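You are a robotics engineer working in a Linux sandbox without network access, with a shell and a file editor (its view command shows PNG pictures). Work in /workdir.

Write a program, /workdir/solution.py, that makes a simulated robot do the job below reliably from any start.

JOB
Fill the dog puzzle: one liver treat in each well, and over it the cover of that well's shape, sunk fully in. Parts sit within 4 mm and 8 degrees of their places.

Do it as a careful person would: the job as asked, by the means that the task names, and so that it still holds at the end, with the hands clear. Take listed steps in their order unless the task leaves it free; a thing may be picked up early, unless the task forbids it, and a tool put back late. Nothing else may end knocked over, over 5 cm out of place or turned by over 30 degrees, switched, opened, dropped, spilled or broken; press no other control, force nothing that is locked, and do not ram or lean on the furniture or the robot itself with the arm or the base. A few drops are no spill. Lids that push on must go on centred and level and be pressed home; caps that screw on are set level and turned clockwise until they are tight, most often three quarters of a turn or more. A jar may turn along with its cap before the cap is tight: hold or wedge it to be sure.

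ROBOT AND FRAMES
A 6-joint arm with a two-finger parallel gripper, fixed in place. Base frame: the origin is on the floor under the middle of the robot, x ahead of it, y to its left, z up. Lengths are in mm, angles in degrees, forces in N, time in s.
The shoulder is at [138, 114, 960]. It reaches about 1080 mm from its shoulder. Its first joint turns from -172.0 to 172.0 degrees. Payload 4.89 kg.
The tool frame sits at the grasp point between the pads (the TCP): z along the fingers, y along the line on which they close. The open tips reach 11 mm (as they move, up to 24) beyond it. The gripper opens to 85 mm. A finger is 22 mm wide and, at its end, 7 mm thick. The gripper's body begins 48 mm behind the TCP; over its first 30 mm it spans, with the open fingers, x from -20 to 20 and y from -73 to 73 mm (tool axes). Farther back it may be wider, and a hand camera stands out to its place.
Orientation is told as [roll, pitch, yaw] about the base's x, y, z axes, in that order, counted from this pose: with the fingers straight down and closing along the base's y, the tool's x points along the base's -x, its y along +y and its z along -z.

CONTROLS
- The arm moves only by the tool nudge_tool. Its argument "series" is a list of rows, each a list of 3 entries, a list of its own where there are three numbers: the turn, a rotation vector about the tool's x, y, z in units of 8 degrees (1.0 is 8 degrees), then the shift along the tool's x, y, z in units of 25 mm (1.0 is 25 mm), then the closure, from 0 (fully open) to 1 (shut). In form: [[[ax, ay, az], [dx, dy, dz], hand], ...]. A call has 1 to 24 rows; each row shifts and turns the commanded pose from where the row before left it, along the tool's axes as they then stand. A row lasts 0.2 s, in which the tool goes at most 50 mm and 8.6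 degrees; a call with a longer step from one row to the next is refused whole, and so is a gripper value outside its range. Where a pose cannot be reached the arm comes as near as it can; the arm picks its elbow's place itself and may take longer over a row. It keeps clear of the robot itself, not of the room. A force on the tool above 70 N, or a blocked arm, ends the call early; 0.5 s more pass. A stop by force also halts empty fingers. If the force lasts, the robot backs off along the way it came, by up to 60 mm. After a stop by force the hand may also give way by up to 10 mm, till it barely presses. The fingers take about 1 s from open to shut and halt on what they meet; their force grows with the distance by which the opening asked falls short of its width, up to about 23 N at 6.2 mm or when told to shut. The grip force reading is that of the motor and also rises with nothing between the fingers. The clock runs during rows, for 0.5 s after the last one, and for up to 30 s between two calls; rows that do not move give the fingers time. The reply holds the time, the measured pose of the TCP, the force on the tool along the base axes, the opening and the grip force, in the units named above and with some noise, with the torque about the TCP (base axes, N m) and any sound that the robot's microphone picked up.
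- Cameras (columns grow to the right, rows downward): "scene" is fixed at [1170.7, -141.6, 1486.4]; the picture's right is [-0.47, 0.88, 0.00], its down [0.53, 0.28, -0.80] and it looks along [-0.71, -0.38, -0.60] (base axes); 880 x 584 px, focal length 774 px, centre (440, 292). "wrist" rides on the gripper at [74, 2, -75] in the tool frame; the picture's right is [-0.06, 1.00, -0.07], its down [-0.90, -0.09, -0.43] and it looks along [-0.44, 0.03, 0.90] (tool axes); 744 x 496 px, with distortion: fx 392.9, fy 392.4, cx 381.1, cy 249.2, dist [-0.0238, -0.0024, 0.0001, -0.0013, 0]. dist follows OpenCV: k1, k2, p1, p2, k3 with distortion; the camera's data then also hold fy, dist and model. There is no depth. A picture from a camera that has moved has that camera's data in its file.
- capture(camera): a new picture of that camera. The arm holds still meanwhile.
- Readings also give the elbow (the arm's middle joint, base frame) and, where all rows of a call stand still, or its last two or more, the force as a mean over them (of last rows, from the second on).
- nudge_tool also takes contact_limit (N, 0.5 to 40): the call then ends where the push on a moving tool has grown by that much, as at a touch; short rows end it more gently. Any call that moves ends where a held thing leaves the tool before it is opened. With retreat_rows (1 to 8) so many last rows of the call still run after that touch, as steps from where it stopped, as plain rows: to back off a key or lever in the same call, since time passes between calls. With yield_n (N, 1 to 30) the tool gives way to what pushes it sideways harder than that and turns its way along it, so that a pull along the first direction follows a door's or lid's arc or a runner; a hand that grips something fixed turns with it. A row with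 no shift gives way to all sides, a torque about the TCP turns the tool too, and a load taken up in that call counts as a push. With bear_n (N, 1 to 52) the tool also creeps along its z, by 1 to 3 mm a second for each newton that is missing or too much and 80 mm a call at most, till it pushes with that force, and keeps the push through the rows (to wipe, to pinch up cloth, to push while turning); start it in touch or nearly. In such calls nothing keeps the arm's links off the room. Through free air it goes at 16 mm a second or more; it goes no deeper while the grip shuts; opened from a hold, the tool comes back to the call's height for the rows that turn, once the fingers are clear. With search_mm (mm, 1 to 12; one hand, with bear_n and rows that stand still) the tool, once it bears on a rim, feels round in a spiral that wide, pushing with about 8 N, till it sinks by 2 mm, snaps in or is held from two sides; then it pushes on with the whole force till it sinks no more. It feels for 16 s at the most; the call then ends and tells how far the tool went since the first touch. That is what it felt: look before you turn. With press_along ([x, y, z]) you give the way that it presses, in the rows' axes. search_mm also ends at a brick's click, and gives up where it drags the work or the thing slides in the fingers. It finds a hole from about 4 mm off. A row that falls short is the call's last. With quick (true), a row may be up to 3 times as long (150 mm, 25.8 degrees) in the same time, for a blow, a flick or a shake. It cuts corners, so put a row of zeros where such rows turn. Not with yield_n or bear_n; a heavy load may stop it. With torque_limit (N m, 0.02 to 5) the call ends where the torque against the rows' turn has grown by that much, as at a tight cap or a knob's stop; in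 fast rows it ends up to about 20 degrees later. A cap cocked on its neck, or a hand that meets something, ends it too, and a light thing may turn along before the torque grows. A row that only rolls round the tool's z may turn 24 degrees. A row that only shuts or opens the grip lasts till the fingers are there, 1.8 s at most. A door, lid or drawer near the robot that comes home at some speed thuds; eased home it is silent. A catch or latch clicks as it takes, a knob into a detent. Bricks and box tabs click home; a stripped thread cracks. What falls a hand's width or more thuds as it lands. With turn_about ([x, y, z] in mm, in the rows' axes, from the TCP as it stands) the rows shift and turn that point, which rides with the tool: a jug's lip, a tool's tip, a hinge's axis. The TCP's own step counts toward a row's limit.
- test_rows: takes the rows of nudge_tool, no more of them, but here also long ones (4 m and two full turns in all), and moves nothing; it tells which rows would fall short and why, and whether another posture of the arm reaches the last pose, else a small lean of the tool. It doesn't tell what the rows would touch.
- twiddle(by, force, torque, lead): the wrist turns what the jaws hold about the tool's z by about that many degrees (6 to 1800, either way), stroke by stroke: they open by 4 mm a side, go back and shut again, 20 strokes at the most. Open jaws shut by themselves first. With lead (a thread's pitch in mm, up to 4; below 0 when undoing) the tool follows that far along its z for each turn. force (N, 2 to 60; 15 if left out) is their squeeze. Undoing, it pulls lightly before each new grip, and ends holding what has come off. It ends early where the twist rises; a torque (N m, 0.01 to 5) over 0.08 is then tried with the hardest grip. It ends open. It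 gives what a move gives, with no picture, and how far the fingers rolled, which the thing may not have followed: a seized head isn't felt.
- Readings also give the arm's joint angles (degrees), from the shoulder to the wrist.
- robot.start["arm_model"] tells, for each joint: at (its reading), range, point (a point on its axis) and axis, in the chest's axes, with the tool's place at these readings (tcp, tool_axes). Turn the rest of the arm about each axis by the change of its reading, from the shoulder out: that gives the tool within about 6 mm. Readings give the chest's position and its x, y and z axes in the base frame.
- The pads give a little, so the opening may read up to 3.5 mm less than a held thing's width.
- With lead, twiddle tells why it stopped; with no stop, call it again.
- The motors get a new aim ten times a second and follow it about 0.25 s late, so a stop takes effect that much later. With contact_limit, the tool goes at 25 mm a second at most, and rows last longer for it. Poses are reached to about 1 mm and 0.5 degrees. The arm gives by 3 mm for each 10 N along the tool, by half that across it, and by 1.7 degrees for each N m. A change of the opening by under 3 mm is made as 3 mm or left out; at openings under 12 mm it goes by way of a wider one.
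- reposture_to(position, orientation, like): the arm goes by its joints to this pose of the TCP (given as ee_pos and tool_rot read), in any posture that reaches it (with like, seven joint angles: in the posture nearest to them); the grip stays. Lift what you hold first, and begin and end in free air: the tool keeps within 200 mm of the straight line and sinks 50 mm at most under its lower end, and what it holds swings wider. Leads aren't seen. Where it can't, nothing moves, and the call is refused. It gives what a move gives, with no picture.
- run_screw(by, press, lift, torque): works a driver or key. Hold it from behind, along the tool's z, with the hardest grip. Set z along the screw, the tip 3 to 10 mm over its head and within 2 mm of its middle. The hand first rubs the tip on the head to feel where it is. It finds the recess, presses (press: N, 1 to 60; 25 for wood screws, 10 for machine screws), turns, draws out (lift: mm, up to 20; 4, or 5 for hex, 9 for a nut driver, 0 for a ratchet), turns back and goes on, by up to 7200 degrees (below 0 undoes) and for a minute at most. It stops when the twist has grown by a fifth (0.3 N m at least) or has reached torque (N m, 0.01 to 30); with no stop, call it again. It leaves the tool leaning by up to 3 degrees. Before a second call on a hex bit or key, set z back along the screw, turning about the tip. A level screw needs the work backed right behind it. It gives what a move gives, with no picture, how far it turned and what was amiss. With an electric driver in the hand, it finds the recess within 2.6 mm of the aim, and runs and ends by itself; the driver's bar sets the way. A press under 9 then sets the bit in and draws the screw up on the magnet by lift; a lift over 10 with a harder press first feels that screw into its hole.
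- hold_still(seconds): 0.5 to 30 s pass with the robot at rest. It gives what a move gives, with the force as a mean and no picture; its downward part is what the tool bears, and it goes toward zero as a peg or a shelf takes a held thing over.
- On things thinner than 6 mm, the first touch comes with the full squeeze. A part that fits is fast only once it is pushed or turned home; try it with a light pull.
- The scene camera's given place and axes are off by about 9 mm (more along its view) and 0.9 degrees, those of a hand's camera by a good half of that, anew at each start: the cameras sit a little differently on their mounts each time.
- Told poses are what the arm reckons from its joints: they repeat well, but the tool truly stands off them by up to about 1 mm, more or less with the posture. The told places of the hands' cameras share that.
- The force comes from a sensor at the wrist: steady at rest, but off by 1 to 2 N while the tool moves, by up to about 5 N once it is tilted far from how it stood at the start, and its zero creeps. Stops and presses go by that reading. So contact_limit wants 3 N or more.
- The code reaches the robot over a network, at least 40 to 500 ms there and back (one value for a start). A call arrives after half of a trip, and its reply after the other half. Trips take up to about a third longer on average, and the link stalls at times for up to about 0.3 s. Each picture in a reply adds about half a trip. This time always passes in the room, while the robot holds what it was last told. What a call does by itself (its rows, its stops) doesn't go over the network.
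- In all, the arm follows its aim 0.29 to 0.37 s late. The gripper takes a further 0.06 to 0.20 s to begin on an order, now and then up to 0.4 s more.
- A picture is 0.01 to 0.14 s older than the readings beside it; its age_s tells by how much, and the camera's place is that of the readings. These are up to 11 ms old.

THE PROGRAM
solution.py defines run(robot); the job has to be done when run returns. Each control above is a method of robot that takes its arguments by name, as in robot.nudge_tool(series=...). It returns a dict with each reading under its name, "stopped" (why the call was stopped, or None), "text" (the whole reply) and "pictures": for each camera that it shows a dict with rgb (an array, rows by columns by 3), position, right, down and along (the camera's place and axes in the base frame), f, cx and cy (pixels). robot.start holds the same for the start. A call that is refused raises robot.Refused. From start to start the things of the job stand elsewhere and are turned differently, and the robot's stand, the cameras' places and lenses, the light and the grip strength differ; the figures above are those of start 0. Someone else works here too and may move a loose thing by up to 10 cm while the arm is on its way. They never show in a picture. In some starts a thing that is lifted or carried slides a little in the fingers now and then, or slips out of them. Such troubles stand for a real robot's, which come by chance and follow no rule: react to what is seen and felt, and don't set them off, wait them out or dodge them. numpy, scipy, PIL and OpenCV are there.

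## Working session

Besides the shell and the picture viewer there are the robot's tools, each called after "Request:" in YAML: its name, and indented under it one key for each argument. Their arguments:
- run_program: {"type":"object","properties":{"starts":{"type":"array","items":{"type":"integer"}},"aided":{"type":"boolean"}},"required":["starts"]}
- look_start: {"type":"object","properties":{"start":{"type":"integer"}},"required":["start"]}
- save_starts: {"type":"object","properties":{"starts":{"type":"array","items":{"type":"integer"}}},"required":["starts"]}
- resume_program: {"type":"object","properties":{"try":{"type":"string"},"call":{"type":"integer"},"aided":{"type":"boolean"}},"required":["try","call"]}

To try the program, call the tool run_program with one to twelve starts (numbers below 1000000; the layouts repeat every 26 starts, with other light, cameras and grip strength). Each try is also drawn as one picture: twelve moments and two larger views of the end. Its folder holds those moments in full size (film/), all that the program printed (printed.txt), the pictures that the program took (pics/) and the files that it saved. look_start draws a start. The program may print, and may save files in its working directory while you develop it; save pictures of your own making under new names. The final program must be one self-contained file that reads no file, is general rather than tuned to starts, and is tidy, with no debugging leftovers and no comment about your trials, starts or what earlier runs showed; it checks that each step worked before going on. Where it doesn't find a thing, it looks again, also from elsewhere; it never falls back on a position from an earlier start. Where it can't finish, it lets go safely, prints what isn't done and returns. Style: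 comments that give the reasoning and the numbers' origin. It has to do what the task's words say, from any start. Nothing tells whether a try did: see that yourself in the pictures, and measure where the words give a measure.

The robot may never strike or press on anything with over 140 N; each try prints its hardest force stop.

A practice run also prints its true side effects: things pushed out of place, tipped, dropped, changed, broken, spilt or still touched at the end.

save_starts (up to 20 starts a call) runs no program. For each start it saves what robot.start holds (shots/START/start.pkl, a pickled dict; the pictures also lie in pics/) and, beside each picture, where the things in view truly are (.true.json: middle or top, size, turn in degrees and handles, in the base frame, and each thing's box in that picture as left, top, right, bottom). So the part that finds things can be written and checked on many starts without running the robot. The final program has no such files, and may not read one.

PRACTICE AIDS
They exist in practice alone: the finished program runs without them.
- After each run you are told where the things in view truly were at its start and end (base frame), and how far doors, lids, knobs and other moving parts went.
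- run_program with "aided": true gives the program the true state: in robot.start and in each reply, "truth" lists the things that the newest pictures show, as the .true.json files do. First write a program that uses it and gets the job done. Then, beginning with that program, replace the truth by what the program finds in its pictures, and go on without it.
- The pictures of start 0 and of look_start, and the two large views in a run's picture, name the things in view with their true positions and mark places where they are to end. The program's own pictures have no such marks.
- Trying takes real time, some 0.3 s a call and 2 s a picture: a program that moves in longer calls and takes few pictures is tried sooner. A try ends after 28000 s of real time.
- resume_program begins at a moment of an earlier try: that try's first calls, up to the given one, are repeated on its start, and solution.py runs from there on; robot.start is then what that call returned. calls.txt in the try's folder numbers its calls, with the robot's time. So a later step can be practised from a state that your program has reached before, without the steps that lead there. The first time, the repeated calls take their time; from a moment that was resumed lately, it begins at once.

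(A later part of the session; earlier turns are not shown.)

```bash
cd /workdir && cat src/00_head.py src/10_shapes.py src/20_vision.py
```

```text
"""Fill the dog puzzle: a liver treat in each well, then the matching cover over it."""
from collections import Counter, namedtuple
from copy import copy
from functools import cached_property, lru_cache, partial
from itertools import product

import cv2
import numpy as np
from scipy.spatial.transform import Rotation

UP = np.array([0.0, 0.0, 1.0])


def turn(vector):
    """Rotation matrix of a rotation vector in degrees."""
    return Rotation.from_rotvec(vector, degrees=True).as_matrix()


def turn_of(matrix):
    """Rotation vector, in degrees, of a rotation matrix."""
    return Rotation.from_matrix(matrix).as_rotvec(degrees=True)


def unit(v):
    return v / (np.linalg.norm(v, axis=-1, keepdims=True) + 1e-12)


def angle(a, b):
    return np.degrees(np.arccos(np.clip(np.sum(unit(a) * unit(b), axis=-1), -1, 1)))


def pose(position=(0, 0, 0), rotation=np.eye(3)):
    """A pose as a 4 x 4 matrix."""
    T = np.eye(4)
    T[:3, :3], T[:3, 3] = rotation, position
    return T


def yawed(degrees):
    return pose(rotation=turn(UP * degrees))


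def shifted(T, by):
    return pose(by) @ T


def inverse(T):
    return pose(-T[:3, :3].T @ T[:3, 3], T[:3, :3].T)


def apply(T, points):
    return points @ T[:3, :3].T + T[:3, 3]


def gap(A, B):
    """Distance and angle between two poses."""
    return (np.linalg.norm(A[:3, 3] - B[:3, 3]),
            np.linalg.norm(turn_of(A[:3, :3].T @ B[:3, :3])))


# ----------------------------------------------------------------------------------------------
# The toy. Its measures were taken from close-up pictures and hold for a tray of 240 x 160 mm;
# the whole set comes a few percent larger or smaller, which the program measures as its scale.
# Outlines are signed distances (negative inside), about the middle of a well's pit.
# ----------------------------------------------------------------------------------------------
TRAY_HALF = np.array([120.0, 80.0])
TRAY_HEIGHT = 33.0
RECESS = 7.8        # depth of the shaped step on which a cover rests
PIT_FLOOR = 28.0    # depth, from the tray's top, of the pit that takes the treat
PLAY = 1.15         # between a cover and the wall of its well
PLATE = 12.0        # thickness of a cover without its knob
KNOB_TOP = 30.0
KNOB_RADIUS = 7.65
KNOB_CHAMFER = 2.65
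CUBE = 15.5         # edge of a treat, as its outline shows in a picture
CUBE_ROUNDING = 2.25
GRIP = 16.0         # width of a treat, and of a knob, between the pads
BOARD = 12.0        # the board under the tray (not part of the set, so never scaled)

TREAT = "treat"
# The covers in the leaflet's order, with the middle of each well in the tray's frame.
WELLS = {"house": (75, 37), "heart": (0, 37), "bone": (-75, 37),
         "hexagon": (75, -37), "round": (0, -37), "square": (-75, -37)}
# The turn after which a shape looks the same (for the disc: the step in which turns are tried).
PERIOD = {"house": 360, "heart": 360, "bone": 180, "hexagon": 60, "round": 15, "square": 90,
          TREAT: 90}


def polygon(x, y, corners):
    corners = np.array(corners, float)
    distance, inside = np.inf, True
    for a, b in zip(corners, np.roll(corners, -1, 0)):
        e, u, v = b - a, x - a[0], y - a[1]
        t = np.clip((u * e[0] + v * e[1]) / (e @ e), 0, 1)
        distance = np.minimum(distance, np.hypot(u - t * e[0], v - t * e[1]))
        inside = inside & (e[0] * v > e[1] * u)
    return np.where(inside, -distance, distance)


def ring(count):
    """Unit vectors evenly round the z axis."""
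    a = np.arange(count) * 2 * np.pi / count
    return np.column_stack([np.cos(a), np.sin(a), 0 * a])


def rounded_box(x, y, half_x, half_y, radius):
    u, v = abs(x) - half_x + radius, abs(y) - half_y + radius
    return np.hypot(np.maximum(u, 0), np.maximum(v, 0)) + np.minimum(np.maximum(u, v), 0) - radius


def heart(x, y):
    """Each half is the hull of a lobe and the rounded tip."""
    lobe, lobe_radius, tip, tip_radius = np.array([11.9, 7.9]), 16.6, np.array([0, -23.5]), 4.8
    length, e = np.linalg.norm(tip - lobe), unit(tip - lobe)
    slope = (lobe_radius - tip_radius) / length
    x, y = abs(x) - lobe[0], y - lobe[1]
    u, v = x * e[0] + y * e[1], abs(x * e[1] - y * e[0])
    t = np.clip(u - v * slope / np.sqrt(1 - slope ** 2), 0, length)
    return np.hypot(u - t, v) - lobe_radius + slope * t


class Outline:
    """A flat shape: a table of its signed distance, and points along its rim."""

    def __init__(self, distance, half=48.0, cell=0.25, spacing=2.0):
        self.half, self.cell = half, cell
        axis = np.arange(-half, half + cell, cell)
        self.table = distance(*np.meshgrid(axis, axis))
        contours = cv2.findContours((self.table < 0).astype(np.uint8), cv2.RETR_EXTERNAL,
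                                    cv2.CHAIN_APPROX_NONE)[0]
        x, y = axis[contours[0][::round(spacing / cell), 0]].T
        self.normals = unit(np.column_stack([distance(x + 0.01, y) - distance(x - 0.01, y),
                                             distance(x, y + 0.01) - distance(x, y - 0.01), 0 * x]))
        self.points = np.column_stack([x, y, 0 * x]) - self.normals * distance(x, y)[:, None]
        self.tangents = np.cross(UP, self.normals)

    def distance(self, points):
        near = np.clip(points[..., :2], -self.half, self.half)
        i = np.rint((near + self.half) / self.cell).astype(int)
        return self.table[i[..., 1], i[..., 0]] + abs(points[..., :2] - near).max(-1)


RIM = {
    "house": Outline(lambda x, y: polygon(x, y, [(-18.5, -18.5), (18.5, -18.5), (18.5, 7.9),
                                                 (0, 25.4), (-18.5, 7.9)]) - 3.7),
    "heart": Outline(heart),
    "bone": Outline(lambda x, y: np.minimum(np.hypot(abs(x) - 19, abs(y) - 10.5) - 12.5,
                                            rounded_box(x, y, 19, 16.7, 0))),
    "hexagon": Outline(lambda x, y: polygon(x, y, 23.3 * ring(6)[:, :2]) - 4.4),
    "round": Outline(lambda x, y: np.hypot(x, y) - 25.6),
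    "square": Outline(lambda x, y: rounded_box(x, y, 22.7, 22.7, 5.6)),
}
PIT = Outline(lambda x, y: polygon(x, y, 13.6 * ring(12)[:, :2]))
TRAY = Outline(lambda x, y: rounded_box(x, y, *TRAY_HALF, 16), half=160, cell=1.0, spacing=5.0)


def toward(points, eye, height):
    """Where the lines of sight from the points to the eye pass the given height."""
    return points + (eye - points) * ((height - points[:, 2:]) / (eye[2] - points[:, 2:] + 1e-9))


def join(pieces):
    return tuple(np.concatenate(column) for column in zip(*pieces))


# The functions below give the edges that an eye sees of a thing, as points and tangents.
# The eye and the edges are in the thing's frame. That of the tray lies in its top face; those
# of a cover and a treat lie in the middle of their undersides.
def tray_edges(eye, covered=()):
    pieces = [(TRAY.points, TRAY.tangents)]
    for name, (x, y) in WELLS.items():
        if name not in covered:
            rim, middle = RIM[name], np.array([x, y, 0])
            pit = PIT.points - RECESS * UP
            seen = rim.distance(toward(pit, eye - middle, 0)) < -1
            pieces += [(rim.points + middle, rim.tangents),
                       (pit[seen] + middle, PIT.tangents[seen])]
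    return join(pieces)


def cover_edges(eye, name):
    rim, around = RIM[name], ring(24)
    foot = rim.points - PLAY * rim.normals
    near, far = (PLATE, 0) if eye[2] > PLATE / 2 else (0, PLATE)
    wall = rim.distance(toward(foot + far * UP, eye, near)) > 1 - PLAY
    points, tangents = join([(foot + near * UP, rim.tangents),
                             (foot[wall] + far * UP, rim.tangents[wall])])
    # The knob: the far half of its shoulder, the near half of its root, its flanks, its flat top.
    shoulder = KNOB_TOP - KNOB_CHAMFER
    back = around[around @ eye < KNOB_RADIUS + 0.15 * eye[2]]
    front = around[around @ eye > KNOB_RADIUS + 0.15 * eye[2]]
    flank = KNOB_RADIUS * unit(np.cross(UP, eye))
    slant = np.hypot(eye[0], eye[1]) / np.linalg.norm(eye)
    heights = np.linspace(PLATE + 2, shoulder - 2, int(9 * slant))[:, None] * UP
    upright = np.broadcast_to(UP, heights.shape)
    knob, along = join([(KNOB_RADIUS * back + shoulder * UP, np.cross(UP, back)),
                        (KNOB_RADIUS * front + PLATE * UP, np.cross(UP, front)),
                        (heights + flank, upright), (heights - flank, upright)])
    if near == 0:
        seen = rim.distance(toward(knob, eye, 0)) > 0
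        return join([(points, tangents), (knob[seen], along[seen])])
    seen = np.all([np.hypot(*toward(points, eye, h)[:, :2].T) > KNOB_RADIUS + 1
                   for h in (PLATE + 4, PLATE + 10, shoulder)], axis=0)
    top = (KNOB_RADIUS - KNOB_CHAMFER) * around[::2] + KNOB_TOP * UP
    return join([(points[seen], tangents[seen]), (knob, along), (top, np.cross(UP, around[::2]))])


def sunk_edges(eye, name):
    """A cover in its well shows the well's rim in place of its own foot."""
    points, tangents = cover_edges(eye, name)
    return points + (points[:, 2:] == 0) * (RECESS * UP + PLAY * np.cross(tangents, UP)), tangents


def treat_edges(eye):
    """The silhouette of a rounded cube: each edge between a seen face and an unseen one."""
    core, middle = CUBE / 2 - CUBE_ROUNDING, CUBE / 2 * UP
    eye, pieces = eye - middle, []
    for k in range(3):
        along, u, v = np.roll(np.eye(3), k, axis=0)
        for a, b in ((u, v), (u, -v), (-u, v), (-u, -v)):
            da, db = eye @ a - CUBE / 2, eye @ b - CUBE / 2
            if da * db < 0:
                slant = np.hypot(da, db) / np.linalg.norm(eye)
                count = round(8 * slant)
                steps = ((np.arange(count) + 0.5) / max(count, 1) * 2 - 1)[:, None] * core
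                line = middle + core * (a + b) + CUBE_ROUNDING * unit(a * abs(db) + b * abs(da))
                pieces.append((line + steps * along, np.tile(along, (count, 1))))
    return join(pieces)


def edges_of(kind):
    return treat_edges if kind == TREAT else partial(cover_edges, name=kind)


# ----------------------------------------------------------------------------------------------
# Seeing. Colours and light change too much to be trusted, so things are placed by fitting their
# edges to the pictures; colour only proposes where to try.
# ----------------------------------------------------------------------------------------------
BINS = 12           # edge directions told apart in the coarse search


def tip_reach(opening):
    """How far the fingertips reach beyond the TCP: an arc from 11 mm (open) to 24 mm (shut)."""
    return 24 - 13 * ((opening - 10) / 75) ** 2


def sample(image, uv):
    """The image at pixel positions given as an array of shape (rows, columns, 2)."""
    return cv2.remap(image, uv.astype(np.float32), None, cv2.INTER_LINEAR,
                     borderMode=cv2.BORDER_REPLICATE)


def camera_pose(picture):
    axes = np.column_stack([picture["right"], picture["down"], picture["along"]])
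    return pose(picture["position"], Rotation.from_matrix(axes).as_matrix())


class Mount:
    """The hand camera's pose in the tool frame: as told, and as measured on the tray."""

    def __init__(self, tool, picture):
        self.told = self.true = inverse(tool) @ camera_pose(picture)
        self.upper_edge = np.degrees(np.arctan(picture["cy"] / picture["f"]))

    def ray(self, margin):
        """The line of sight, in the tool frame, so many degrees below the picture's upper edge.
        Up there the fingers and what they hold are out of the way."""
        return self.true[:3, :3] @ turn([self.upper_edge - margin, 0, 0]) @ UP


class View:
    """A picture with its camera. A hand picture also knows where the tool and fingers were."""

    def __init__(self, picture, mount=None, opening=85.0):
        self.mount, self.told = mount, camera_pose(picture)
        self.focal = np.array([picture["f"], picture.get("fy", picture["f"])])
        self.centre = np.array([picture["cx"], picture["cy"]])
        self.distortion = picture.get("dist", np.zeros(5))
        self.size = np.array(picture["rgb"].shape[1::-1])
        self.usable = np.zeros(picture["rgb"].shape[:2], np.uint8)
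        self.usable[4:-4, 4:-4] = 1
        if mount:
            self.tool = self.told @ inverse(mount.told)
            self.blank_fingers(opening)
        # Logarithms make contrast independent of the light. For edges the two colour differences
        # count more than brightness: they have less grain, and shadows hardly show in them.
        r, g, b = cv2.split(np.log(picture["rgb"].astype(np.float32) + 25))
        self.colour = cv2.merge([cv2.GaussianBlur((r + g + b) / 3, (0, 0), 0.9),
                                 cv2.GaussianBlur(1.5 * (r - g), (0, 0), 1.4),
                                 cv2.GaussianBlur((r + g) / 2 - b, (0, 0), 1.4)])
        dx, dy = (cv2.Scharr(self.colour * np.float32([1, 1, 2]), -1, *order, scale=1 / 32)
                  for order in ((1, 0), (0, 1)))
        self.tensor = cv2.merge([(dx * dx).sum(2), (dx * dy).sum(2), (dy * dy).sum(2)])
        # Most of a picture is plain, so the median gradient measures the grain.
        self.grain = max(5 * np.median(self.tensor[::4, ::4, ::2].sum(2)), 0.012 ** 2)
        self.spread = {}

    @property
    def camera(self):
        return self.tool @ self.mount.true if self.mount else self.told

    def without(self, points):
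        """The same view, less what a convex body with these corners hides."""
        view, hull = copy(self), cv2.convexHull(self.project(points).astype(np.int32))
        view.usable, view.spread = self.usable.copy(), {}
        cv2.fillConvexPoly(view.usable, hull, 0)
        cv2.polylines(view.usable, [hull], True, 0, 9)
        return view

    def blank_fingers(self, opening):
        inner, tip = opening / 2 - 1.5, tip_reach(opening) + 1.5
        pad = [(12.5, inner, tip), (12.5, inner + 11, tip), (14, inner + 20, tip - 22),
               (12.5, inner, tip - 42), (16, inner + 30, tip - 42)]
        links = [(21, inner + 4, tip - 40), (21, inner + 36, tip - 40), (21, 75, -48), (21, 0, -48)]
        for side in (1, -1):
            for piece in (pad, links):
                corners = np.array([(s * x, side * y, z) for x, y, z in piece for s in (1, -1)])
                X = apply(inverse(self.mount.true), corners)
                uv = X[:, :2] / X[:, 2:] * self.focal + self.centre
                cv2.fillConvexPoly(self.usable, cv2.convexHull(uv.astype(np.int32)), 0)

    def project(self, points):
        X = apply(inverse(self.camera), points)
        # Far outside the picture the lens polynomial would fold back into it: hence the clip.
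        x, y = np.moveaxis(np.clip(X[..., :2] / np.maximum(X[..., 2:], 1e-3), -1.3, 1.3), -1, 0)
        k1, k2, p1, p2, k3 = self.distortion
        r = x * x + y * y
        radial = 1 + r * (k1 + r * (k2 + r * k3))
        return np.stack([x * radial + 2 * p1 * x * y + p2 * (r + 2 * x * x),
                         y * radial + 2 * p2 * x * y + p1 * (r + 2 * y * y)],
                        axis=-1) * self.focal + self.centre

    def shows(self, uv):
        i = np.clip(np.rint(uv), 0, self.size - 1).astype(int)
        return self.usable[i[..., 1], i[..., 0]] > 0

    def sees(self, points):
        return self.shows(self.project(points))

    def colour_at(self, points):
        """The median colour at those of the points that the picture shows."""
        uv = self.project(points)
        shown = self.shows(uv)
        return np.median(sample(self.colour, uv[None, shown | ~shown.any()])[0], axis=0)

    def range_to(self, point):
        return np.linalg.norm(point - self.camera[:3, 3])

    def outline(self, edges, T, scale):
        """A thing's edges as points in the room, their pixels and their normals in the picture."""
        points, tangents = edges(apply(inverse(T), self.camera[:3, 3]) / scale)
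        both = apply(T, np.stack([points, points + 0.1 * tangents]) * scale)
        uv, ahead = self.project(both)
        return both[0], uv, unit((ahead - uv)[:, ::-1] * [-1, 1])

    def nearest_edges(self, uv, normals, reach):
        """Offset (px) along each normal to the likeliest edge there, and its clearness (0 to 1)."""
        steps = np.arange(-np.ceil(reach) - 1, np.ceil(reach) + 2)
        lines = uv[:, None] + steps[:, None] * normals[:, None]
        xx, xy, yy = np.moveaxis(sample(self.tensor, lines), -1, 0)
        nx, ny = normals[:, :1], normals[:, 1:]
        across = np.maximum(xx * nx * nx + 2 * xy * nx * ny + yy * ny * ny, 0)
        clear = across / (across + self.grain) * (across / (xx + yy + 1e-12)) ** 4
        slope = np.sqrt(across)
        a, b, c = slope[:, :-2], slope[:, 1:-1], slope[:, 2:]
        offset = steps[1:-1] + np.clip(0.5 * (a - c) / (a - 2 * b + c - 1e-9), -0.5, 0.5)
        clear = clear[:, 1:-1] * (b >= a) * (b > c)
        best = np.argmax(clear * b ** 0.3 * np.exp(-(offset / reach) ** 2), axis=1)
        rows = np.arange(len(uv))
        return offset[rows, best], clear[rows, best]

    def edge_maps(self, reach):
        """Per edge direction: how clearly such an edge runs within reach (px) of each pixel."""
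        if reach not in self.spread:
            xx, xy, yy = cv2.split(self.tensor)
            energy = xx + yy + 1e-12
            clear = energy / (energy + 3 * self.grain) * self.usable
            disc = cv2.getStructuringElement(cv2.MORPH_ELLIPSE, (2 * reach - 1, 2 * reach - 1))
            maps = []
            for c, s, _ in ring(2 * BINS)[:BINS].tolist():
                aligned = cv2.pow((xx * c * c + 2 * xy * c * s + yy * s * s) / energy, 8)
                maps.append(cv2.GaussianBlur(cv2.dilate(clear * aligned, disc), (0, 0), reach / 2))
            self.spread[reach] = (255 * np.array(maps)).astype(np.uint8)
        return self.spread[reach]


def edge_equations(view, edges, T, scale, reach):
    """Weighted linear equations that draw a thing's edges onto those of a picture. The unknowns:
    its shift and turn (6), its growth (1), and the camera's shift and turn on its mount (6)."""
    points, uv, normals = view.outline(edges, T, scale)
    offset, clear = view.nearest_edges(uv, normals, reach)
    camera = view.camera
    X = apply(inverse(camera), points)
    depth = np.maximum(X[:, 2:], 1)
    pull = np.column_stack([normals, -(normals * X[:, :2] / depth).sum(1)]) * view.focal[0] / depth
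    world, lever = pull @ camera[:3, :3].T, points - T[:3, 3]
    rows = np.column_stack([world, np.radians(np.cross(lever, world)), (lever * world).sum(1),
                            -pull, -np.radians(np.cross(X, pull))])
    weight = np.sqrt(view.shows(uv) * clear) / (1 + (2 * offset / reach) ** 2)
    return rows * weight[:, None], offset * weight


def agreement(views, edges, T, scale, least=0.4):
    """The share of a thing's edges in view that the pictures show within about 0.6 mm. If less
    than the least share of them is in view, the rest counts as missing."""
    found = shown = total = 0
    for view in views:
        _, uv, normals = view.outline(edges, T, scale)
        width = max(1.0, 0.6 * view.focal[0] / view.range_to(T[:3, 3]))
        offset, clear = view.nearest_edges(uv, normals, 1.5 * width)
        usable = view.shows(uv)
        found += np.sum(usable * clear * np.exp(-0.5 * (offset / width) ** 2))
        shown, total = shown + usable.sum(), total + len(uv)
    return found / max(shown, least * total, 1)


def refine(views, edges, T, scale, slack, prior=None, reaches=(3, 2, 2, 1.3, 1.3, 0.8, 0.8)):
    """Fit a pose to the pictures, seeking edges within a shrinking reach (mm). slack tells how
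    far (mm, degrees) it may stray from the prior pose, along and about the axes given with it."""
    prior, axes = prior or (T, np.eye(3))
    stiff = np.kron(np.eye(2), axes.T) / np.array(slack, float)[:, None]
    for reach in reaches:
        away = np.r_[T[:3, 3] - prior[:3, 3], turn_of(T[:3, :3] @ prior[:3, :3].T)]
        pieces = [(stiff, -stiff @ away)]
        for view in views:
            pixels = max(2.0, reach * view.focal[0] / view.range_to(T[:3, 3]))
            rows, offset = edge_equations(view, edges, T, scale, pixels)
            pieces.append((rows[:, :6], offset))
        step = np.linalg.lstsq(*join(pieces), rcond=None)[0]
        T = pose(T[:3, 3] + step[:3], turn(step[3:]) @ T[:3, :3])
    return T


def slide(views, edges, guesses, scale, radius, keep, axes=np.eye(3)[:2], step=1.5):
    """Coarse search: slide each guessed pose over a grid, and return the best few of them."""
    line = np.arange(-radius, radius + 0.1, step)
    shifts = np.stack(np.meshgrid(line, line), -1).reshape(-1, 2) @ axes
    middle = guesses[0][:3, 3]
    totals = np.zeros((len(guesses), len(shifts)))
    for view in views:
        maps = view.edge_maps(int(np.clip(step * view.focal[0] / view.range_to(middle), 1, 5)))
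        for total, T in zip(totals, guesses):
            points, uv, normals = view.outline(edges, T, scale)
            centre = points.mean(0)
            moves = np.rint(view.project(centre + shifts) - view.project(centre)).astype(int)
            uv = np.rint(uv).astype(int)
            u = np.clip(uv[:, :1] + moves[:, 0], 0, view.size[0] - 1)
            v = np.clip(uv[:, 1:] + moves[:, 1], 0, view.size[1] - 1)
            direction = np.rint(np.arctan2(normals[:, 1:], normals[:, :1]) / np.pi * BINS)
            total += maps[direction.astype(int) % BINS, v, u].mean(0)
    order = np.argsort(-totals.max(1))[:keep]
    return [shifted(guesses[i], shifts[totals[i].argmax()]) for i in order]


def level_grid(middle, half, cell):
    """Points of a level square, as an array like a picture."""
    line = np.arange(-half, half + cell, cell)
    x, y = np.meshgrid(line, line)
    return np.dstack([x, y, 0 * x]) + middle


def peaks(score, count, apart):
    """Indices of the highest local maxima."""
    top = (score == cv2.dilate(score, np.ones((2 * apart + 1,) * 2, np.uint8))) & (score > 0)
    return sorted(zip(*np.nonzero(top)), key=lambda i: -score[i])[:count]


def spot_tray(view, middle, half, count):
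    """Rough (match, pose, scale) guesses of the tray: the picture is laid flat on the level of
    its top, and searched for a light slab with six darker wells."""
    cell = 3.0
    grid = level_grid(middle, half, cell)
    uv = view.project(grid)

    def detail(image):
        return cv2.GaussianBlur(image, (0, 0), 0.8) - cv2.GaussianBlur(image, (0, 0), 6)

    # The tanh keeps black pits, bright covers and glare from outweighing the faint well walls.
    flat = np.tanh(detail(sample(view.colour, uv)[..., 0]) / 0.1) * view.shows(uv)
    patch = level_grid(np.zeros(3), 150, cell)
    best, which, trials = np.zeros(flat.shape, np.float32), np.zeros(flat.shape, int), []
    for scale in (0.93, 1.0, 1.07):
        model = sum(-1.0 * (RIM[name].distance(patch / scale - [x, y, 0]) < 0)
                    - (PIT.distance(patch / scale - [x, y, 0]) < 0) * 0.5
                    for name, (x, y) in WELLS.items())
        model = np.tanh(detail(model) / 0.3) * (TRAY.distance(patch / scale) < 0)
        model = (model / abs(model).sum()).astype(np.float32)
        for yaw in range(0, 360, 5):
            spin = cv2.getRotationMatrix2D(((len(patch) - 1) / 2,) * 2, -yaw, 1)
            score = cv2.filter2D(flat, -1, cv2.warpAffine(model, spin, model.shape),
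                                 borderType=cv2.BORDER_CONSTANT)
            which[score > best] = len(trials)
            best = np.maximum(best, score)
            trials.append((yaw, scale))
    return [(best[i], pose(grid[i]) @ yawed(trials[which[i]][0]), trials[which[i]][1])
            for i in peaks(best, count, 30)]


def align_mount(views, T, scale):
    """First guess at the camera's shift on its mount: that shift turns with the hand, and so makes
    the tray seem to lie somewhere else in each view. Returns the tray's pose."""
    mount, pieces = views[0].mount, [(0.1 * np.eye(6), np.zeros(6))]
    for view in views:
        seems = slide([view], tray_edges, [T], scale, radius=36, keep=1, step=2.0)[0]
        sight = unit(T[:3, 3] - view.camera[:3, 3])
        across = np.eye(3) - np.outer(sight, sight)
        pieces.append((np.hstack([across, -across @ view.camera[:3, :3]]),
                       across @ (seems[:3, 3] - T[:3, 3])))
    step = np.linalg.lstsq(*join(pieces), rcond=None)[0]
    mount.true = mount.true @ pose(step[3:])
    return shifted(T, step[:3])


def calibrate(views, T, scale, reaches):
    """Fit the tray's pose and scale together with the hand camera's place on its mount. Views
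    with the hand turned and leaned in different ways tell the two apart."""
    mount = views[0].mount
    # The tray is level; the mount is told to some 5 mm and half a degree.
    stiff = np.diag(1 / np.array([1e3, 1e3, 30, 0.02, 0.02, 1e3, 0.1, 3, 3, 3, 0.3, 0.3, 0.3]))
    for reach in reaches:
        off = inverse(mount.told) @ mount.true
        away = np.r_[0, 0, 0, np.degrees(np.cross(UP, T[:3, 2])), 0,
                     off[:3, 3], turn_of(off[:3, :3])]
        pieces = [edge_equations(view, tray_edges, T, scale, reach) for view in views]
        step = np.linalg.lstsq(*join(pieces + [(stiff, -stiff @ away)]), rcond=None)[0]
        T = pose(T[:3, 3] + step[:3], turn(step[3:6]) @ T[:3, :3])
        scale *= 1 + step[6]
        mount.true = mount.true @ pose(step[7:10], turn(step[10:]))
    return T, scale
```

```bash
cd /workdir && cat src/30_bench.py src/40_find.py
```

```text
# ----------------------------------------------------------------------------------------------
# The bench: what is known to lie where, and how much room that leaves.
# ----------------------------------------------------------------------------------------------
COMPASS = ring(36)
TALL = 380.0        # above the table, what bottles and jars come up to
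# Agreement of a fit: chance edges give about 0.3, a thing in plain view 0.6 to 0.9.
MAYBE, FOUND, SURE = 0.3, 0.42, 0.52


def slab(outline_distance, z, bottom, top):
    """Signed distance from a flat shape that reaches from bottom to top."""
    d, h = outline_distance, np.maximum(bottom - z, z - top)
    return np.hypot(np.maximum(d, 0), np.maximum(h, 0)) + np.minimum(np.maximum(d, h), 0)


class Part:
    """A treat or a cover, with how well the pictures bear out its pose (0 to 1)."""

    def __init__(self, kind, T, scale, match=1.0):
        self.kind, self.pose, self.scale, self.match = kind, T, scale, match

    @property
    def middle(self):
        return apply(self.pose, CUBE / 2 * self.scale * UP)

    @cached_property
    def skin(self):
        """Points on its surface."""
        if self.kind == TREAT:
            points = (np.mgrid[-1:2, -1:2, 0:3].reshape(3, -1).T) * CUBE / 2
        else:
            rim = (RIM[self.kind].points - PLAY * RIM[self.kind].normals)[::3]
            points = np.vstack([rim, rim + PLATE * UP, KNOB_RADIUS * ring(8) + KNOB_TOP * UP])
        return apply(self.pose, points * self.scale)

    def distance(self, points):
        p = apply(inverse(self.pose), points) / self.scale
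        x, y, z = np.moveaxis(p, -1, 0)
        if self.kind == TREAT:
            square = rounded_box(x, y, CUBE / 2, CUBE / 2, CUBE_ROUNDING)
            return self.scale * slab(square, z, 0, CUBE)
        return self.scale * np.minimum(slab(RIM[self.kind].distance(p) + PLAY, z, 0, PLATE),
                                       slab(np.hypot(x, y) - KNOB_RADIUS, z, 0, KNOB_TOP))


class Bench:
    def __init__(self, base):
        self.tray, self.scale = None, 1.0
        self.board = None               # pose and half sizes, once seen
        self.loose = []                 # parts that lie about
        self.wood = self.liver = None   # the colours of the tray and the treats, once seen
        self.filled, self.covered = set(), set()
        # Strange things, some of them glass, stand round the work and can't be mapped. So the
        # hand keeps to a convex yard round the robot's stand, the tray and the parts.
        self.yard = COMPASS @ base + 400

    @property
    def tray_top(self):
        """Points round the tray's top face."""
        return apply(self.tray, TRAY.points * self.scale)

    @property
    def board_top(self):
        return self.tray[2, 3] - TRAY_HEIGHT * self.scale

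    @property
    def table(self):
        return self.board_top - BOARD

    @property
    def ceiling(self):
        """The height at which the hand and what it carries pass over everything in the yard."""
        return max([self.tray[2, 3] + 4] + [part.skin[:, 2].max() for part in self.parts]) + 16

    @property
    def parts(self):
        return ([part for part in self.loose if part.match > FOUND]
                + [self.seat(name, name) for name in self.covered])

    def on_tray(self, x, y, depth=0.0):
        return self.tray @ pose(np.array([x, y, -depth]) * self.scale)

    def seat(self, kind, well):
        """The part as it is to lie in that well."""
        return Part(kind, self.on_tray(*WELLS[well], PIT_FLOOR if kind == TREAT else RECESS),
                    self.scale)

    def well_of(self, part):
        """The well in which the part lies as it should, or None. A cover caught on the rim is
        tilted by 9 degrees or 4 mm high at least; a treat on top of another is 16 mm high."""
        aside, high, tilt = (6, 8, 30) if part.kind == TREAT else (3.5, 2.5, 5)
        for well in WELLS if part.kind == TREAT else [part.kind]:
            off = inverse(self.seat(part.kind, well).pose) @ part.pose
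            if (np.hypot(*off[:2, 3]) < aside and abs(off[2, 3]) < high
                    and angle(off[:3, 2], UP) < tilt):
                return well
        return None

    def credit(self, part):
        """A fit's match, less something if it floats or sinks in (a picture tells heights poorly)
        and if it lies upside down (without the faint edges of the knob, any cover fits better)."""
        clearance = self.fixed_distance(part.skin).min() if self.board else 0
        return (part.match - np.clip(0.015 * (abs(clearance) - 2), 0, 0.1 if clearance > 0 else 0.2)
                - 0.1 * (part.pose[2, 2] < -0.3))

    def over_tray(self, points, margin=10):
        return TRAY.distance(apply(inverse(self.tray), points) / self.scale) < margin

    def tray_edges(self, eye):
        return tray_edges(eye, self.covered)

    def tray_distance(self, points):
        p = apply(inverse(self.tray), points) / self.scale
        z = p[..., 2]
        distance = slab(rounded_box(p[..., 0], p[..., 1], *TRAY_HALF, 16), z, -TRAY_HEIGHT, 0)
        for name, middle in WELLS.items():
            q = p[..., :2] - middle
            hollow = np.minimum(slab(RIM[name].distance(q), z, -RECESS, 1e3),
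                                slab(PIT.distance(q), z, -PIT_FLOOR, 1e3))
            distance = np.maximum(distance, -hollow)
        return distance * self.scale

    def off_board(self, points):
        """Signed distance from the board's outline."""
        T, half = self.board
        p = apply(inverse(T), points)
        return rounded_box(p[..., 0], p[..., 1], *half, 10)

    def fixed_distance(self, points):
        z = points[..., 2]
        distances = [z - self.table, self.tray_distance(points)]
        if self.board:
            distances.append(slab(self.off_board(points), z, self.table, self.board_top))
        return np.min(distances, axis=0)

    def distance(self, points):
        """Distance from the nearest thing on the bench."""
        distances = [self.fixed_distance(points)] + [part.distance(points) for part in self.parts]
        return np.min(distances, axis=0)

    def claim_tray(self):
        self.yard = np.maximum(self.yard, (self.tray_top @ COMPASS.T).max(0) + 30)

    def claim_part(self, part):
        self.yard = np.maximum(self.yard, COMPASS @ part.middle + 45)

    def trespass(self, points, radii=0.0):
        """How far the points, or balls round them, stick out of the yard."""
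        beyond = (points @ COMPASS.T - self.yard).max(-1)
        return max(0.0, (np.minimum(beyond, self.table + TALL - points[..., 2]) + radii).max())


# ----------------------------------------------------------------------------------------------
# Finding the board and the loose parts.
# ----------------------------------------------------------------------------------------------
# How each part typically stands out from the wood and table round it, in View.colour's channels.
TINT = {"house": (-0.31, -0.70, -0.75), "heart": (-0.21, 0.90, 0.15), "bone": (0.37, -0.10, -0.04),
        "hexagon": (-0.14, 0.19, -0.51), "round": (0.0, 0.10, 0.74),
        "square": (-0.36, -0.81, -0.03), TREAT: (-0.35, 0.30, 0.10)}
USUAL_GROUND = (-0.27, -0.02, -0.08)    # how that ground typically differs from the tray's top
TINTED = 0.15       # likeness below which a thing has not got a part's colour
TREAT_SHOWS = 0.95  # treat_contrast is about 0.4 for an empty pit and 1.7 for a filled one
LEVEL = (5, 5, 0.4, 0.02, 0.02, 10)     # slack of a thing that lies flat at a known height
FREE = (5, 5, 3, 10, 10, 20)


def likeness(contrast, kind):
    """0 to 1. Brightness counts half, because shadows and glare change it."""
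    d, tint = contrast * [0.5, 1, 1], np.array(TINT[kind]) * [0.5, 1, 1]
    along = np.maximum(d @ unit(tint), 0)
    return (np.minimum(along / (0.6 * np.linalg.norm(tint)), 1)
            * (along / (np.linalg.norm(d, axis=-1) + 1e-6)) ** 4)


def liver_likeness(colour, bench):
    """0 to 1. The treats share one hue to about 0.02, so once that is known they can be told even
    from a table that is nearly as red."""
    if bench.liver is None:
        return 0.0
    return np.exp(-np.sum(((colour - bench.liver)[..., 1:] / 0.08) ** 2, axis=-1))


def edge_field(colour, grain):
    """The edges of a flattened picture as complex numbers of size 0 to 1. They point at twice
    the angle of the gradient, so that a step up and a step down are the same."""
    edge = ((cv2.Sobel(colour, -1, 1, 0) + 1j * cv2.Sobel(colour, -1, 0, 1)) ** 2).sum(2) / 64
    return edge / (abs(edge) + 6 * grain)


def outline_score(field, rim, cells_per_mm):
    """How much of an outline, in its best turn, the edges show round each cell."""
    half = int(40 * cells_per_mm)
    best = 0
    for yaw in range(0, 360, 10):
        points, normals = apply(yawed(yaw), rim.points), apply(yawed(yaw), rim.normals)
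        column, row, _ = np.rint(points * cells_per_mm).astype(int).T + half
        model = np.zeros((2 * half + 1,) * 2, np.complex64)
        np.add.at(model, (row, column), (normals[:, 0] + 1j * normals[:, 1]) ** 2 / len(points))
        best = np.maximum(best, cv2.filter2D(field.real, -1, model.real)
                          + cv2.filter2D(field.imag, -1, model.imag))
    return best


def blobs(view, bench):
    """(strength, kind, point) of patches that have a part's colour and size."""
    cell = 2.5
    grid = level_grid(bench.on_tray(0, 0, TRAY_HEIGHT)[:3, 3], 460, cell)
    uv = view.project(grid)
    colour, shown = sample(view.colour, uv), view.shows(uv).astype(np.float32)
    # The background is the median over a hand's width; OpenCV wants 8 bits for that.
    packed = np.clip((colour - [4.4, 0.3, 0.3]) * 100 + 128, 0, 255).astype(np.uint8)
    contrast = (packed.astype(np.float32) - cv2.medianBlur(packed, 45)) / 100
    found = []
    for kind in TINT:
        like = likeness(contrast, kind) + (liver_likeness(colour, bench) if kind == TREAT else 0)
        like = (like * shown).astype(np.float32)
        width, count = (5.0, 14) if kind == TREAT else (15.0, 3)
        score = (cv2.GaussianBlur(like, (0, 0), width / cell)
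                 - 1.2 * cv2.GaussianBlur(like, (0, 0), 2.2 * width / cell))
        if kind == "bone":      # as pale as wood, china and glare, but with a telling outline
            field = edge_field(colour, view.grain) * shown
            score = 0.5 * score + outline_score(field, RIM[kind], 0.97 * bench.scale / cell)
        found += [(score[i], kind, grid[i]) for i in peaks(score, count, 4) if score[i] > 0.1]
    return found


def colours_of(views, part):
    """The colour at a part's pose, and how that stands out from the ground round it."""
    inner, outer = (4, 20) if part.kind == TREAT else (14, 42)
    face = apply(part.pose, (inner * ring(16) + 11 * UP) * part.scale)
    own, around = (np.array([view.colour_at(points) for view in views])
                   for points in (face, part.middle + outer * ring(24)))
    return np.median(own, axis=0), np.median(own - around, axis=0)


def tint_of(views, part, bench):
    """How much the colour at a part's pose is that of such a part. A coloured table skews the
    contrast, so a cover is also compared with the tray, and a treat with the other treats."""
    own, contrast = colours_of(views, part)
    stands_out = likeness(contrast, part.kind)
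    if part.kind != TREAT:
        return max(stands_out, likeness(own - bench.wood - USUAL_GROUND, part.kind))
    return stands_out if bench.liver is None else max(stands_out / 4, liver_likeness(own, bench))


def treat_contrast(view, seat):
    """A pit's floor is plain brown, but a treat in it shows lighter and redder on black. Only the
    darkest of the ring round it counts, since a slanting view also shows the lit wall there."""
    middle, around = (sample(view.colour, view.project(apply(seat.pose, points[None] * seat.scale)))
                      for points in (3 * ring(12) + CUBE * UP, 10.5 * ring(24) + (CUBE + 2) * UP))
    return np.median(middle @ [1, 3, 0]) - np.percentile(around @ [1, 3, 0], 15)


def stance(eye, point, height, tilt=(0, 0, 0)):
    """The pose of a part that lies at that height, with its middle on that line of sight."""
    return pose(toward(point[None], eye, height + CUBE / 2)[0], turn(tilt)) @ pose(-CUBE / 2 * UP)


def stances(kind, eye, point, bench):
    """The usual ways for a part to lie, but for its turn."""
    top = bench.tray[2, 3]
    heights = [bench.table, bench.board_top]
    if bench.over_tray(stance(eye, point, top)[:3, 3]):
        depths = (0, RECESS, PIT_FLOOR - GRIP, PIT_FLOOR) if kind == TREAT else (0, RECESS)
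        heights += [top - depth * bench.scale for depth in depths]
    result = [stance(eye, point, height) for height in heights]
    if kind != TREAT:       # across the board's edge
        result += [stance(eye, point, bench.board_top - 4, 19 * axis) for axis in ring(8)]
    return result


def odd_stances(kind, eye, point, bench):
    """How a part may lie after a fall: on or against another, on its side or on its knob."""
    raised = np.array([0, 13]) + (-2 if kind == TREAT else 3)
    heights = raised + (bench.tray[2, 3] - 6 if bench.over_tray(point) else bench.board_top)
    tilts = (15, 35) if kind == TREAT else (20, 42, 65, 90, 115, 137, 158)
    turns = [tilt * axis for tilt in tilts for axis in ring(12)] + [(0, 0, 0)]
    turns += [] if kind == TREAT else [(180, 0, 0)]
    return [stance(eye, point, height, tilt) for height, tilt in product(heights, turns)]


def righted(kind, T, bench):
    """A nearly level cover looks much the same from both sides. Its knob is taken to point up,
    unless the plate then floats by about the knob's length."""
    flipped = T @ pose(PLATE * bench.scale * UP, turn([0, 180, 0]))
    down, up = sorted([T, flipped], key=lambda T: T[2, 2])
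    floats = bench.board and bench.fixed_distance(Part(kind, up, bench.scale).skin).min() > 15
    return down if floats else up


def locate(kind, views, starts, bench, radius=9, step=1.5, edges=None):
    """The best fit of such a part near any of the given poses, however it is turned."""
    edges, scale = edges or edges_of(kind), bench.scale
    guesses = [T @ yawed(yaw) for T in starts for yaw in range(0, PERIOD[kind], 15)]
    poses = [refine(views, edges, T, scale, LEVEL if kind == TREAT and T[2, 2] > 0.99 else FREE)
             for T in slide(views, edges, guesses, scale, radius, 6 + len(starts) // 8, step=step)]
    if kind != TREAT:
        poses = [righted(kind, T, bench) if abs(T[2, 2]) > 0.9 else T for T in poses]
    fits = [Part(kind, T, scale, agreement(views, edges, T, scale)) for T in poses]
    return max(fits, key=bench.credit)


def locate_held(view, held):
    """The part in the fingers. Between flat pads it can only slide along them, swing about the
    closing line, and spin about its knob; the less of that a fit needs, the likelier it is."""
    kind, scale = held.kind, held.scale
    edges, axes, start = edges_of(kind), view.tool[:3, :3], view.tool @ held.pose
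    if kind == TREAT:       # only two of its edges show, which can tell no more than a small shift
        starts, slack = [start], (0.4, 0.1, 0.4, 0.05, 0.5, 0.05)
    else:
        pads, slack = view.tool @ pose(16 * UP), (1, 1, 2, 0.3, 1, 3)
        spins = [0] if kind == "round" else range(-16, 17, 8)
        guesses = [pads @ pose(rotation=turn([0, swing, 0])) @ inverse(pads) @ start @ yawed(spin)
                   for swing, spin in product(range(-24, 25, 8), spins)]
        starts = ([shifted(start, -sag * UP) for sag in range(0, 9, 2)]
                  + slide([view], edges, guesses, scale, 8, keep=4, axes=axes.T[::2], step=1.0))
    poses = [refine([view], edges, T, scale, slack, (T, axes)) for T in starts]
    fits = [Part(kind, inverse(view.tool) @ T, scale, agreement([view], edges, T, scale))
            for T in poses]
    return max(fits, key=lambda fit: fit.match - np.dot(gap(fit.pose, held.pose), (0.015, 0.005)))


def nearest_views(views, point):
    return sorted((view for view in views if view.sees(point + 10 * ring(4)).all()),
                  key=lambda view: view.range_to(point))[:4]


def telling_views(views, part, bench):
    """The views that show a fair share of the part. Of one that lies beside the tray, the tray
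    may hide much; that piece must not count as missing, nor the wood as its colour."""
    if not bench.over_tray(part.middle, margin=3):
        views = [view.without(bench.tray_top) for view in views]
    return [view for view in views if view.sees(part.skin).mean() > 0.3] or views


def candidates(kind, leads, views, bench, known):
    """Fits of such a part at its strongest leads, apart from those on known things."""
    tried = []
    for _, _, point, eye in (lead for lead in leads if lead[1] == kind):
        if len(tried) == (24 if kind == TREAT else 6):
            break
        if any(part.distance(toward(point[None], eye, part.middle[2])) < 2
               for part in known + tried):
            continue
        showing = nearest_views(views, point)
        if showing:
            part = locate(kind, showing, stances(kind, eye, point, bench), bench)
            showing = telling_views(showing, part, bench)
            part.match = (agreement(showing, edges_of(kind), part.pose, part.scale)
                          * min(1, tint_of(showing, part, bench) / (2 * TINTED)))
            tried.append(part)
    return tried


def find_parts(views, bench):
    """The loose parts that the pictures show, the covers first: their knobs look like treats.
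    A cover that fits nowhere may lie askew, so its likeliest places are kept for a closer look."""
    leads = sorted(((strength, kind, point, view.camera[:3, 3]) for view in views
                    for strength, kind, point in blobs(view, bench)), key=lambda lead: -lead[0])
    parts, known = [], [bench.seat(name, name) for name in bench.covered]
    for kinds, count, least in ((set(WELLS) - bench.covered, 4, MAYBE / 3), ([TREAT], 10, MAYBE)):
        fits = [part for kind in kinds for part in candidates(kind, leads, views, bench, known)]
        for part in sorted(fits, key=lambda part: -part.match):
            same = [other for other in parts if other.kind == part.kind]
            if len(same) == count or (same and part.kind != TREAT and same[0].match > SURE):
                continue
            if part.match > least and all(other.distance(part.middle) > 4 for other in known):
                parts.append(part)
                known += [part] if part.match > FOUND else []
    livers = [colours_of([view], part)[0]
              for part in parts if part.kind == TREAT and part.match > SURE
              for view in nearest_views(views, part.middle)]
    if bench.liver is None and len(livers) > 2:
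        bench.liver = np.median(livers, axis=0)
        return find_parts(views, bench)
    return parts


def find_board(views, bench):
    """Pose and half sizes of the board: the rectangle of about 500 x 256 mm, turned by up to 30
    degrees against the tray, along which the flattened pictures show the most edges."""
    cell = 2.0
    patch = level_grid(np.zeros(3), 380, cell)
    frame = bench.on_tray(0, 0, TRAY_HEIGHT)
    field, count = 0, 1
    for view in views:
        uv = view.project(apply(frame, patch))
        field = field + view.shows(uv) * edge_field(sample(view.colour, uv), view.grain)
        count = count + view.shows(uv)
    field, best = field / count, (0.12, None)
    for yaw in np.arange(-30, 30.1, 0.5):
        spin = cv2.getRotationMatrix2D(((len(patch) - 1) / 2,) * 2, yaw, 1)
        across = cv2.warpAffine((field * np.exp(-2j * np.radians(yaw))).real, spin, field.shape)
        ends = cv2.blur(np.maximum(across, 0), (1, 115))
        sides = cv2.blur(np.maximum(-across, 0), (231, 1))
        for a, b in product(range(117, 134, 2), range(59, 70)):
            score = (ends[b:-b, 2 * a:] + ends[b:-b, :-2 * a]
                     + sides[2 * b:, a:-a] + sides[:-2 * b, a:-a]) / 4
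            _, top, _, (column, row) = cv2.minMaxLoc(score)
            if top > best[0]:
                best = top, (frame @ yawed(yaw) @ pose(patch[row + b, column + a]),
                             cell * np.array([a, b]))
    return best[1]
```

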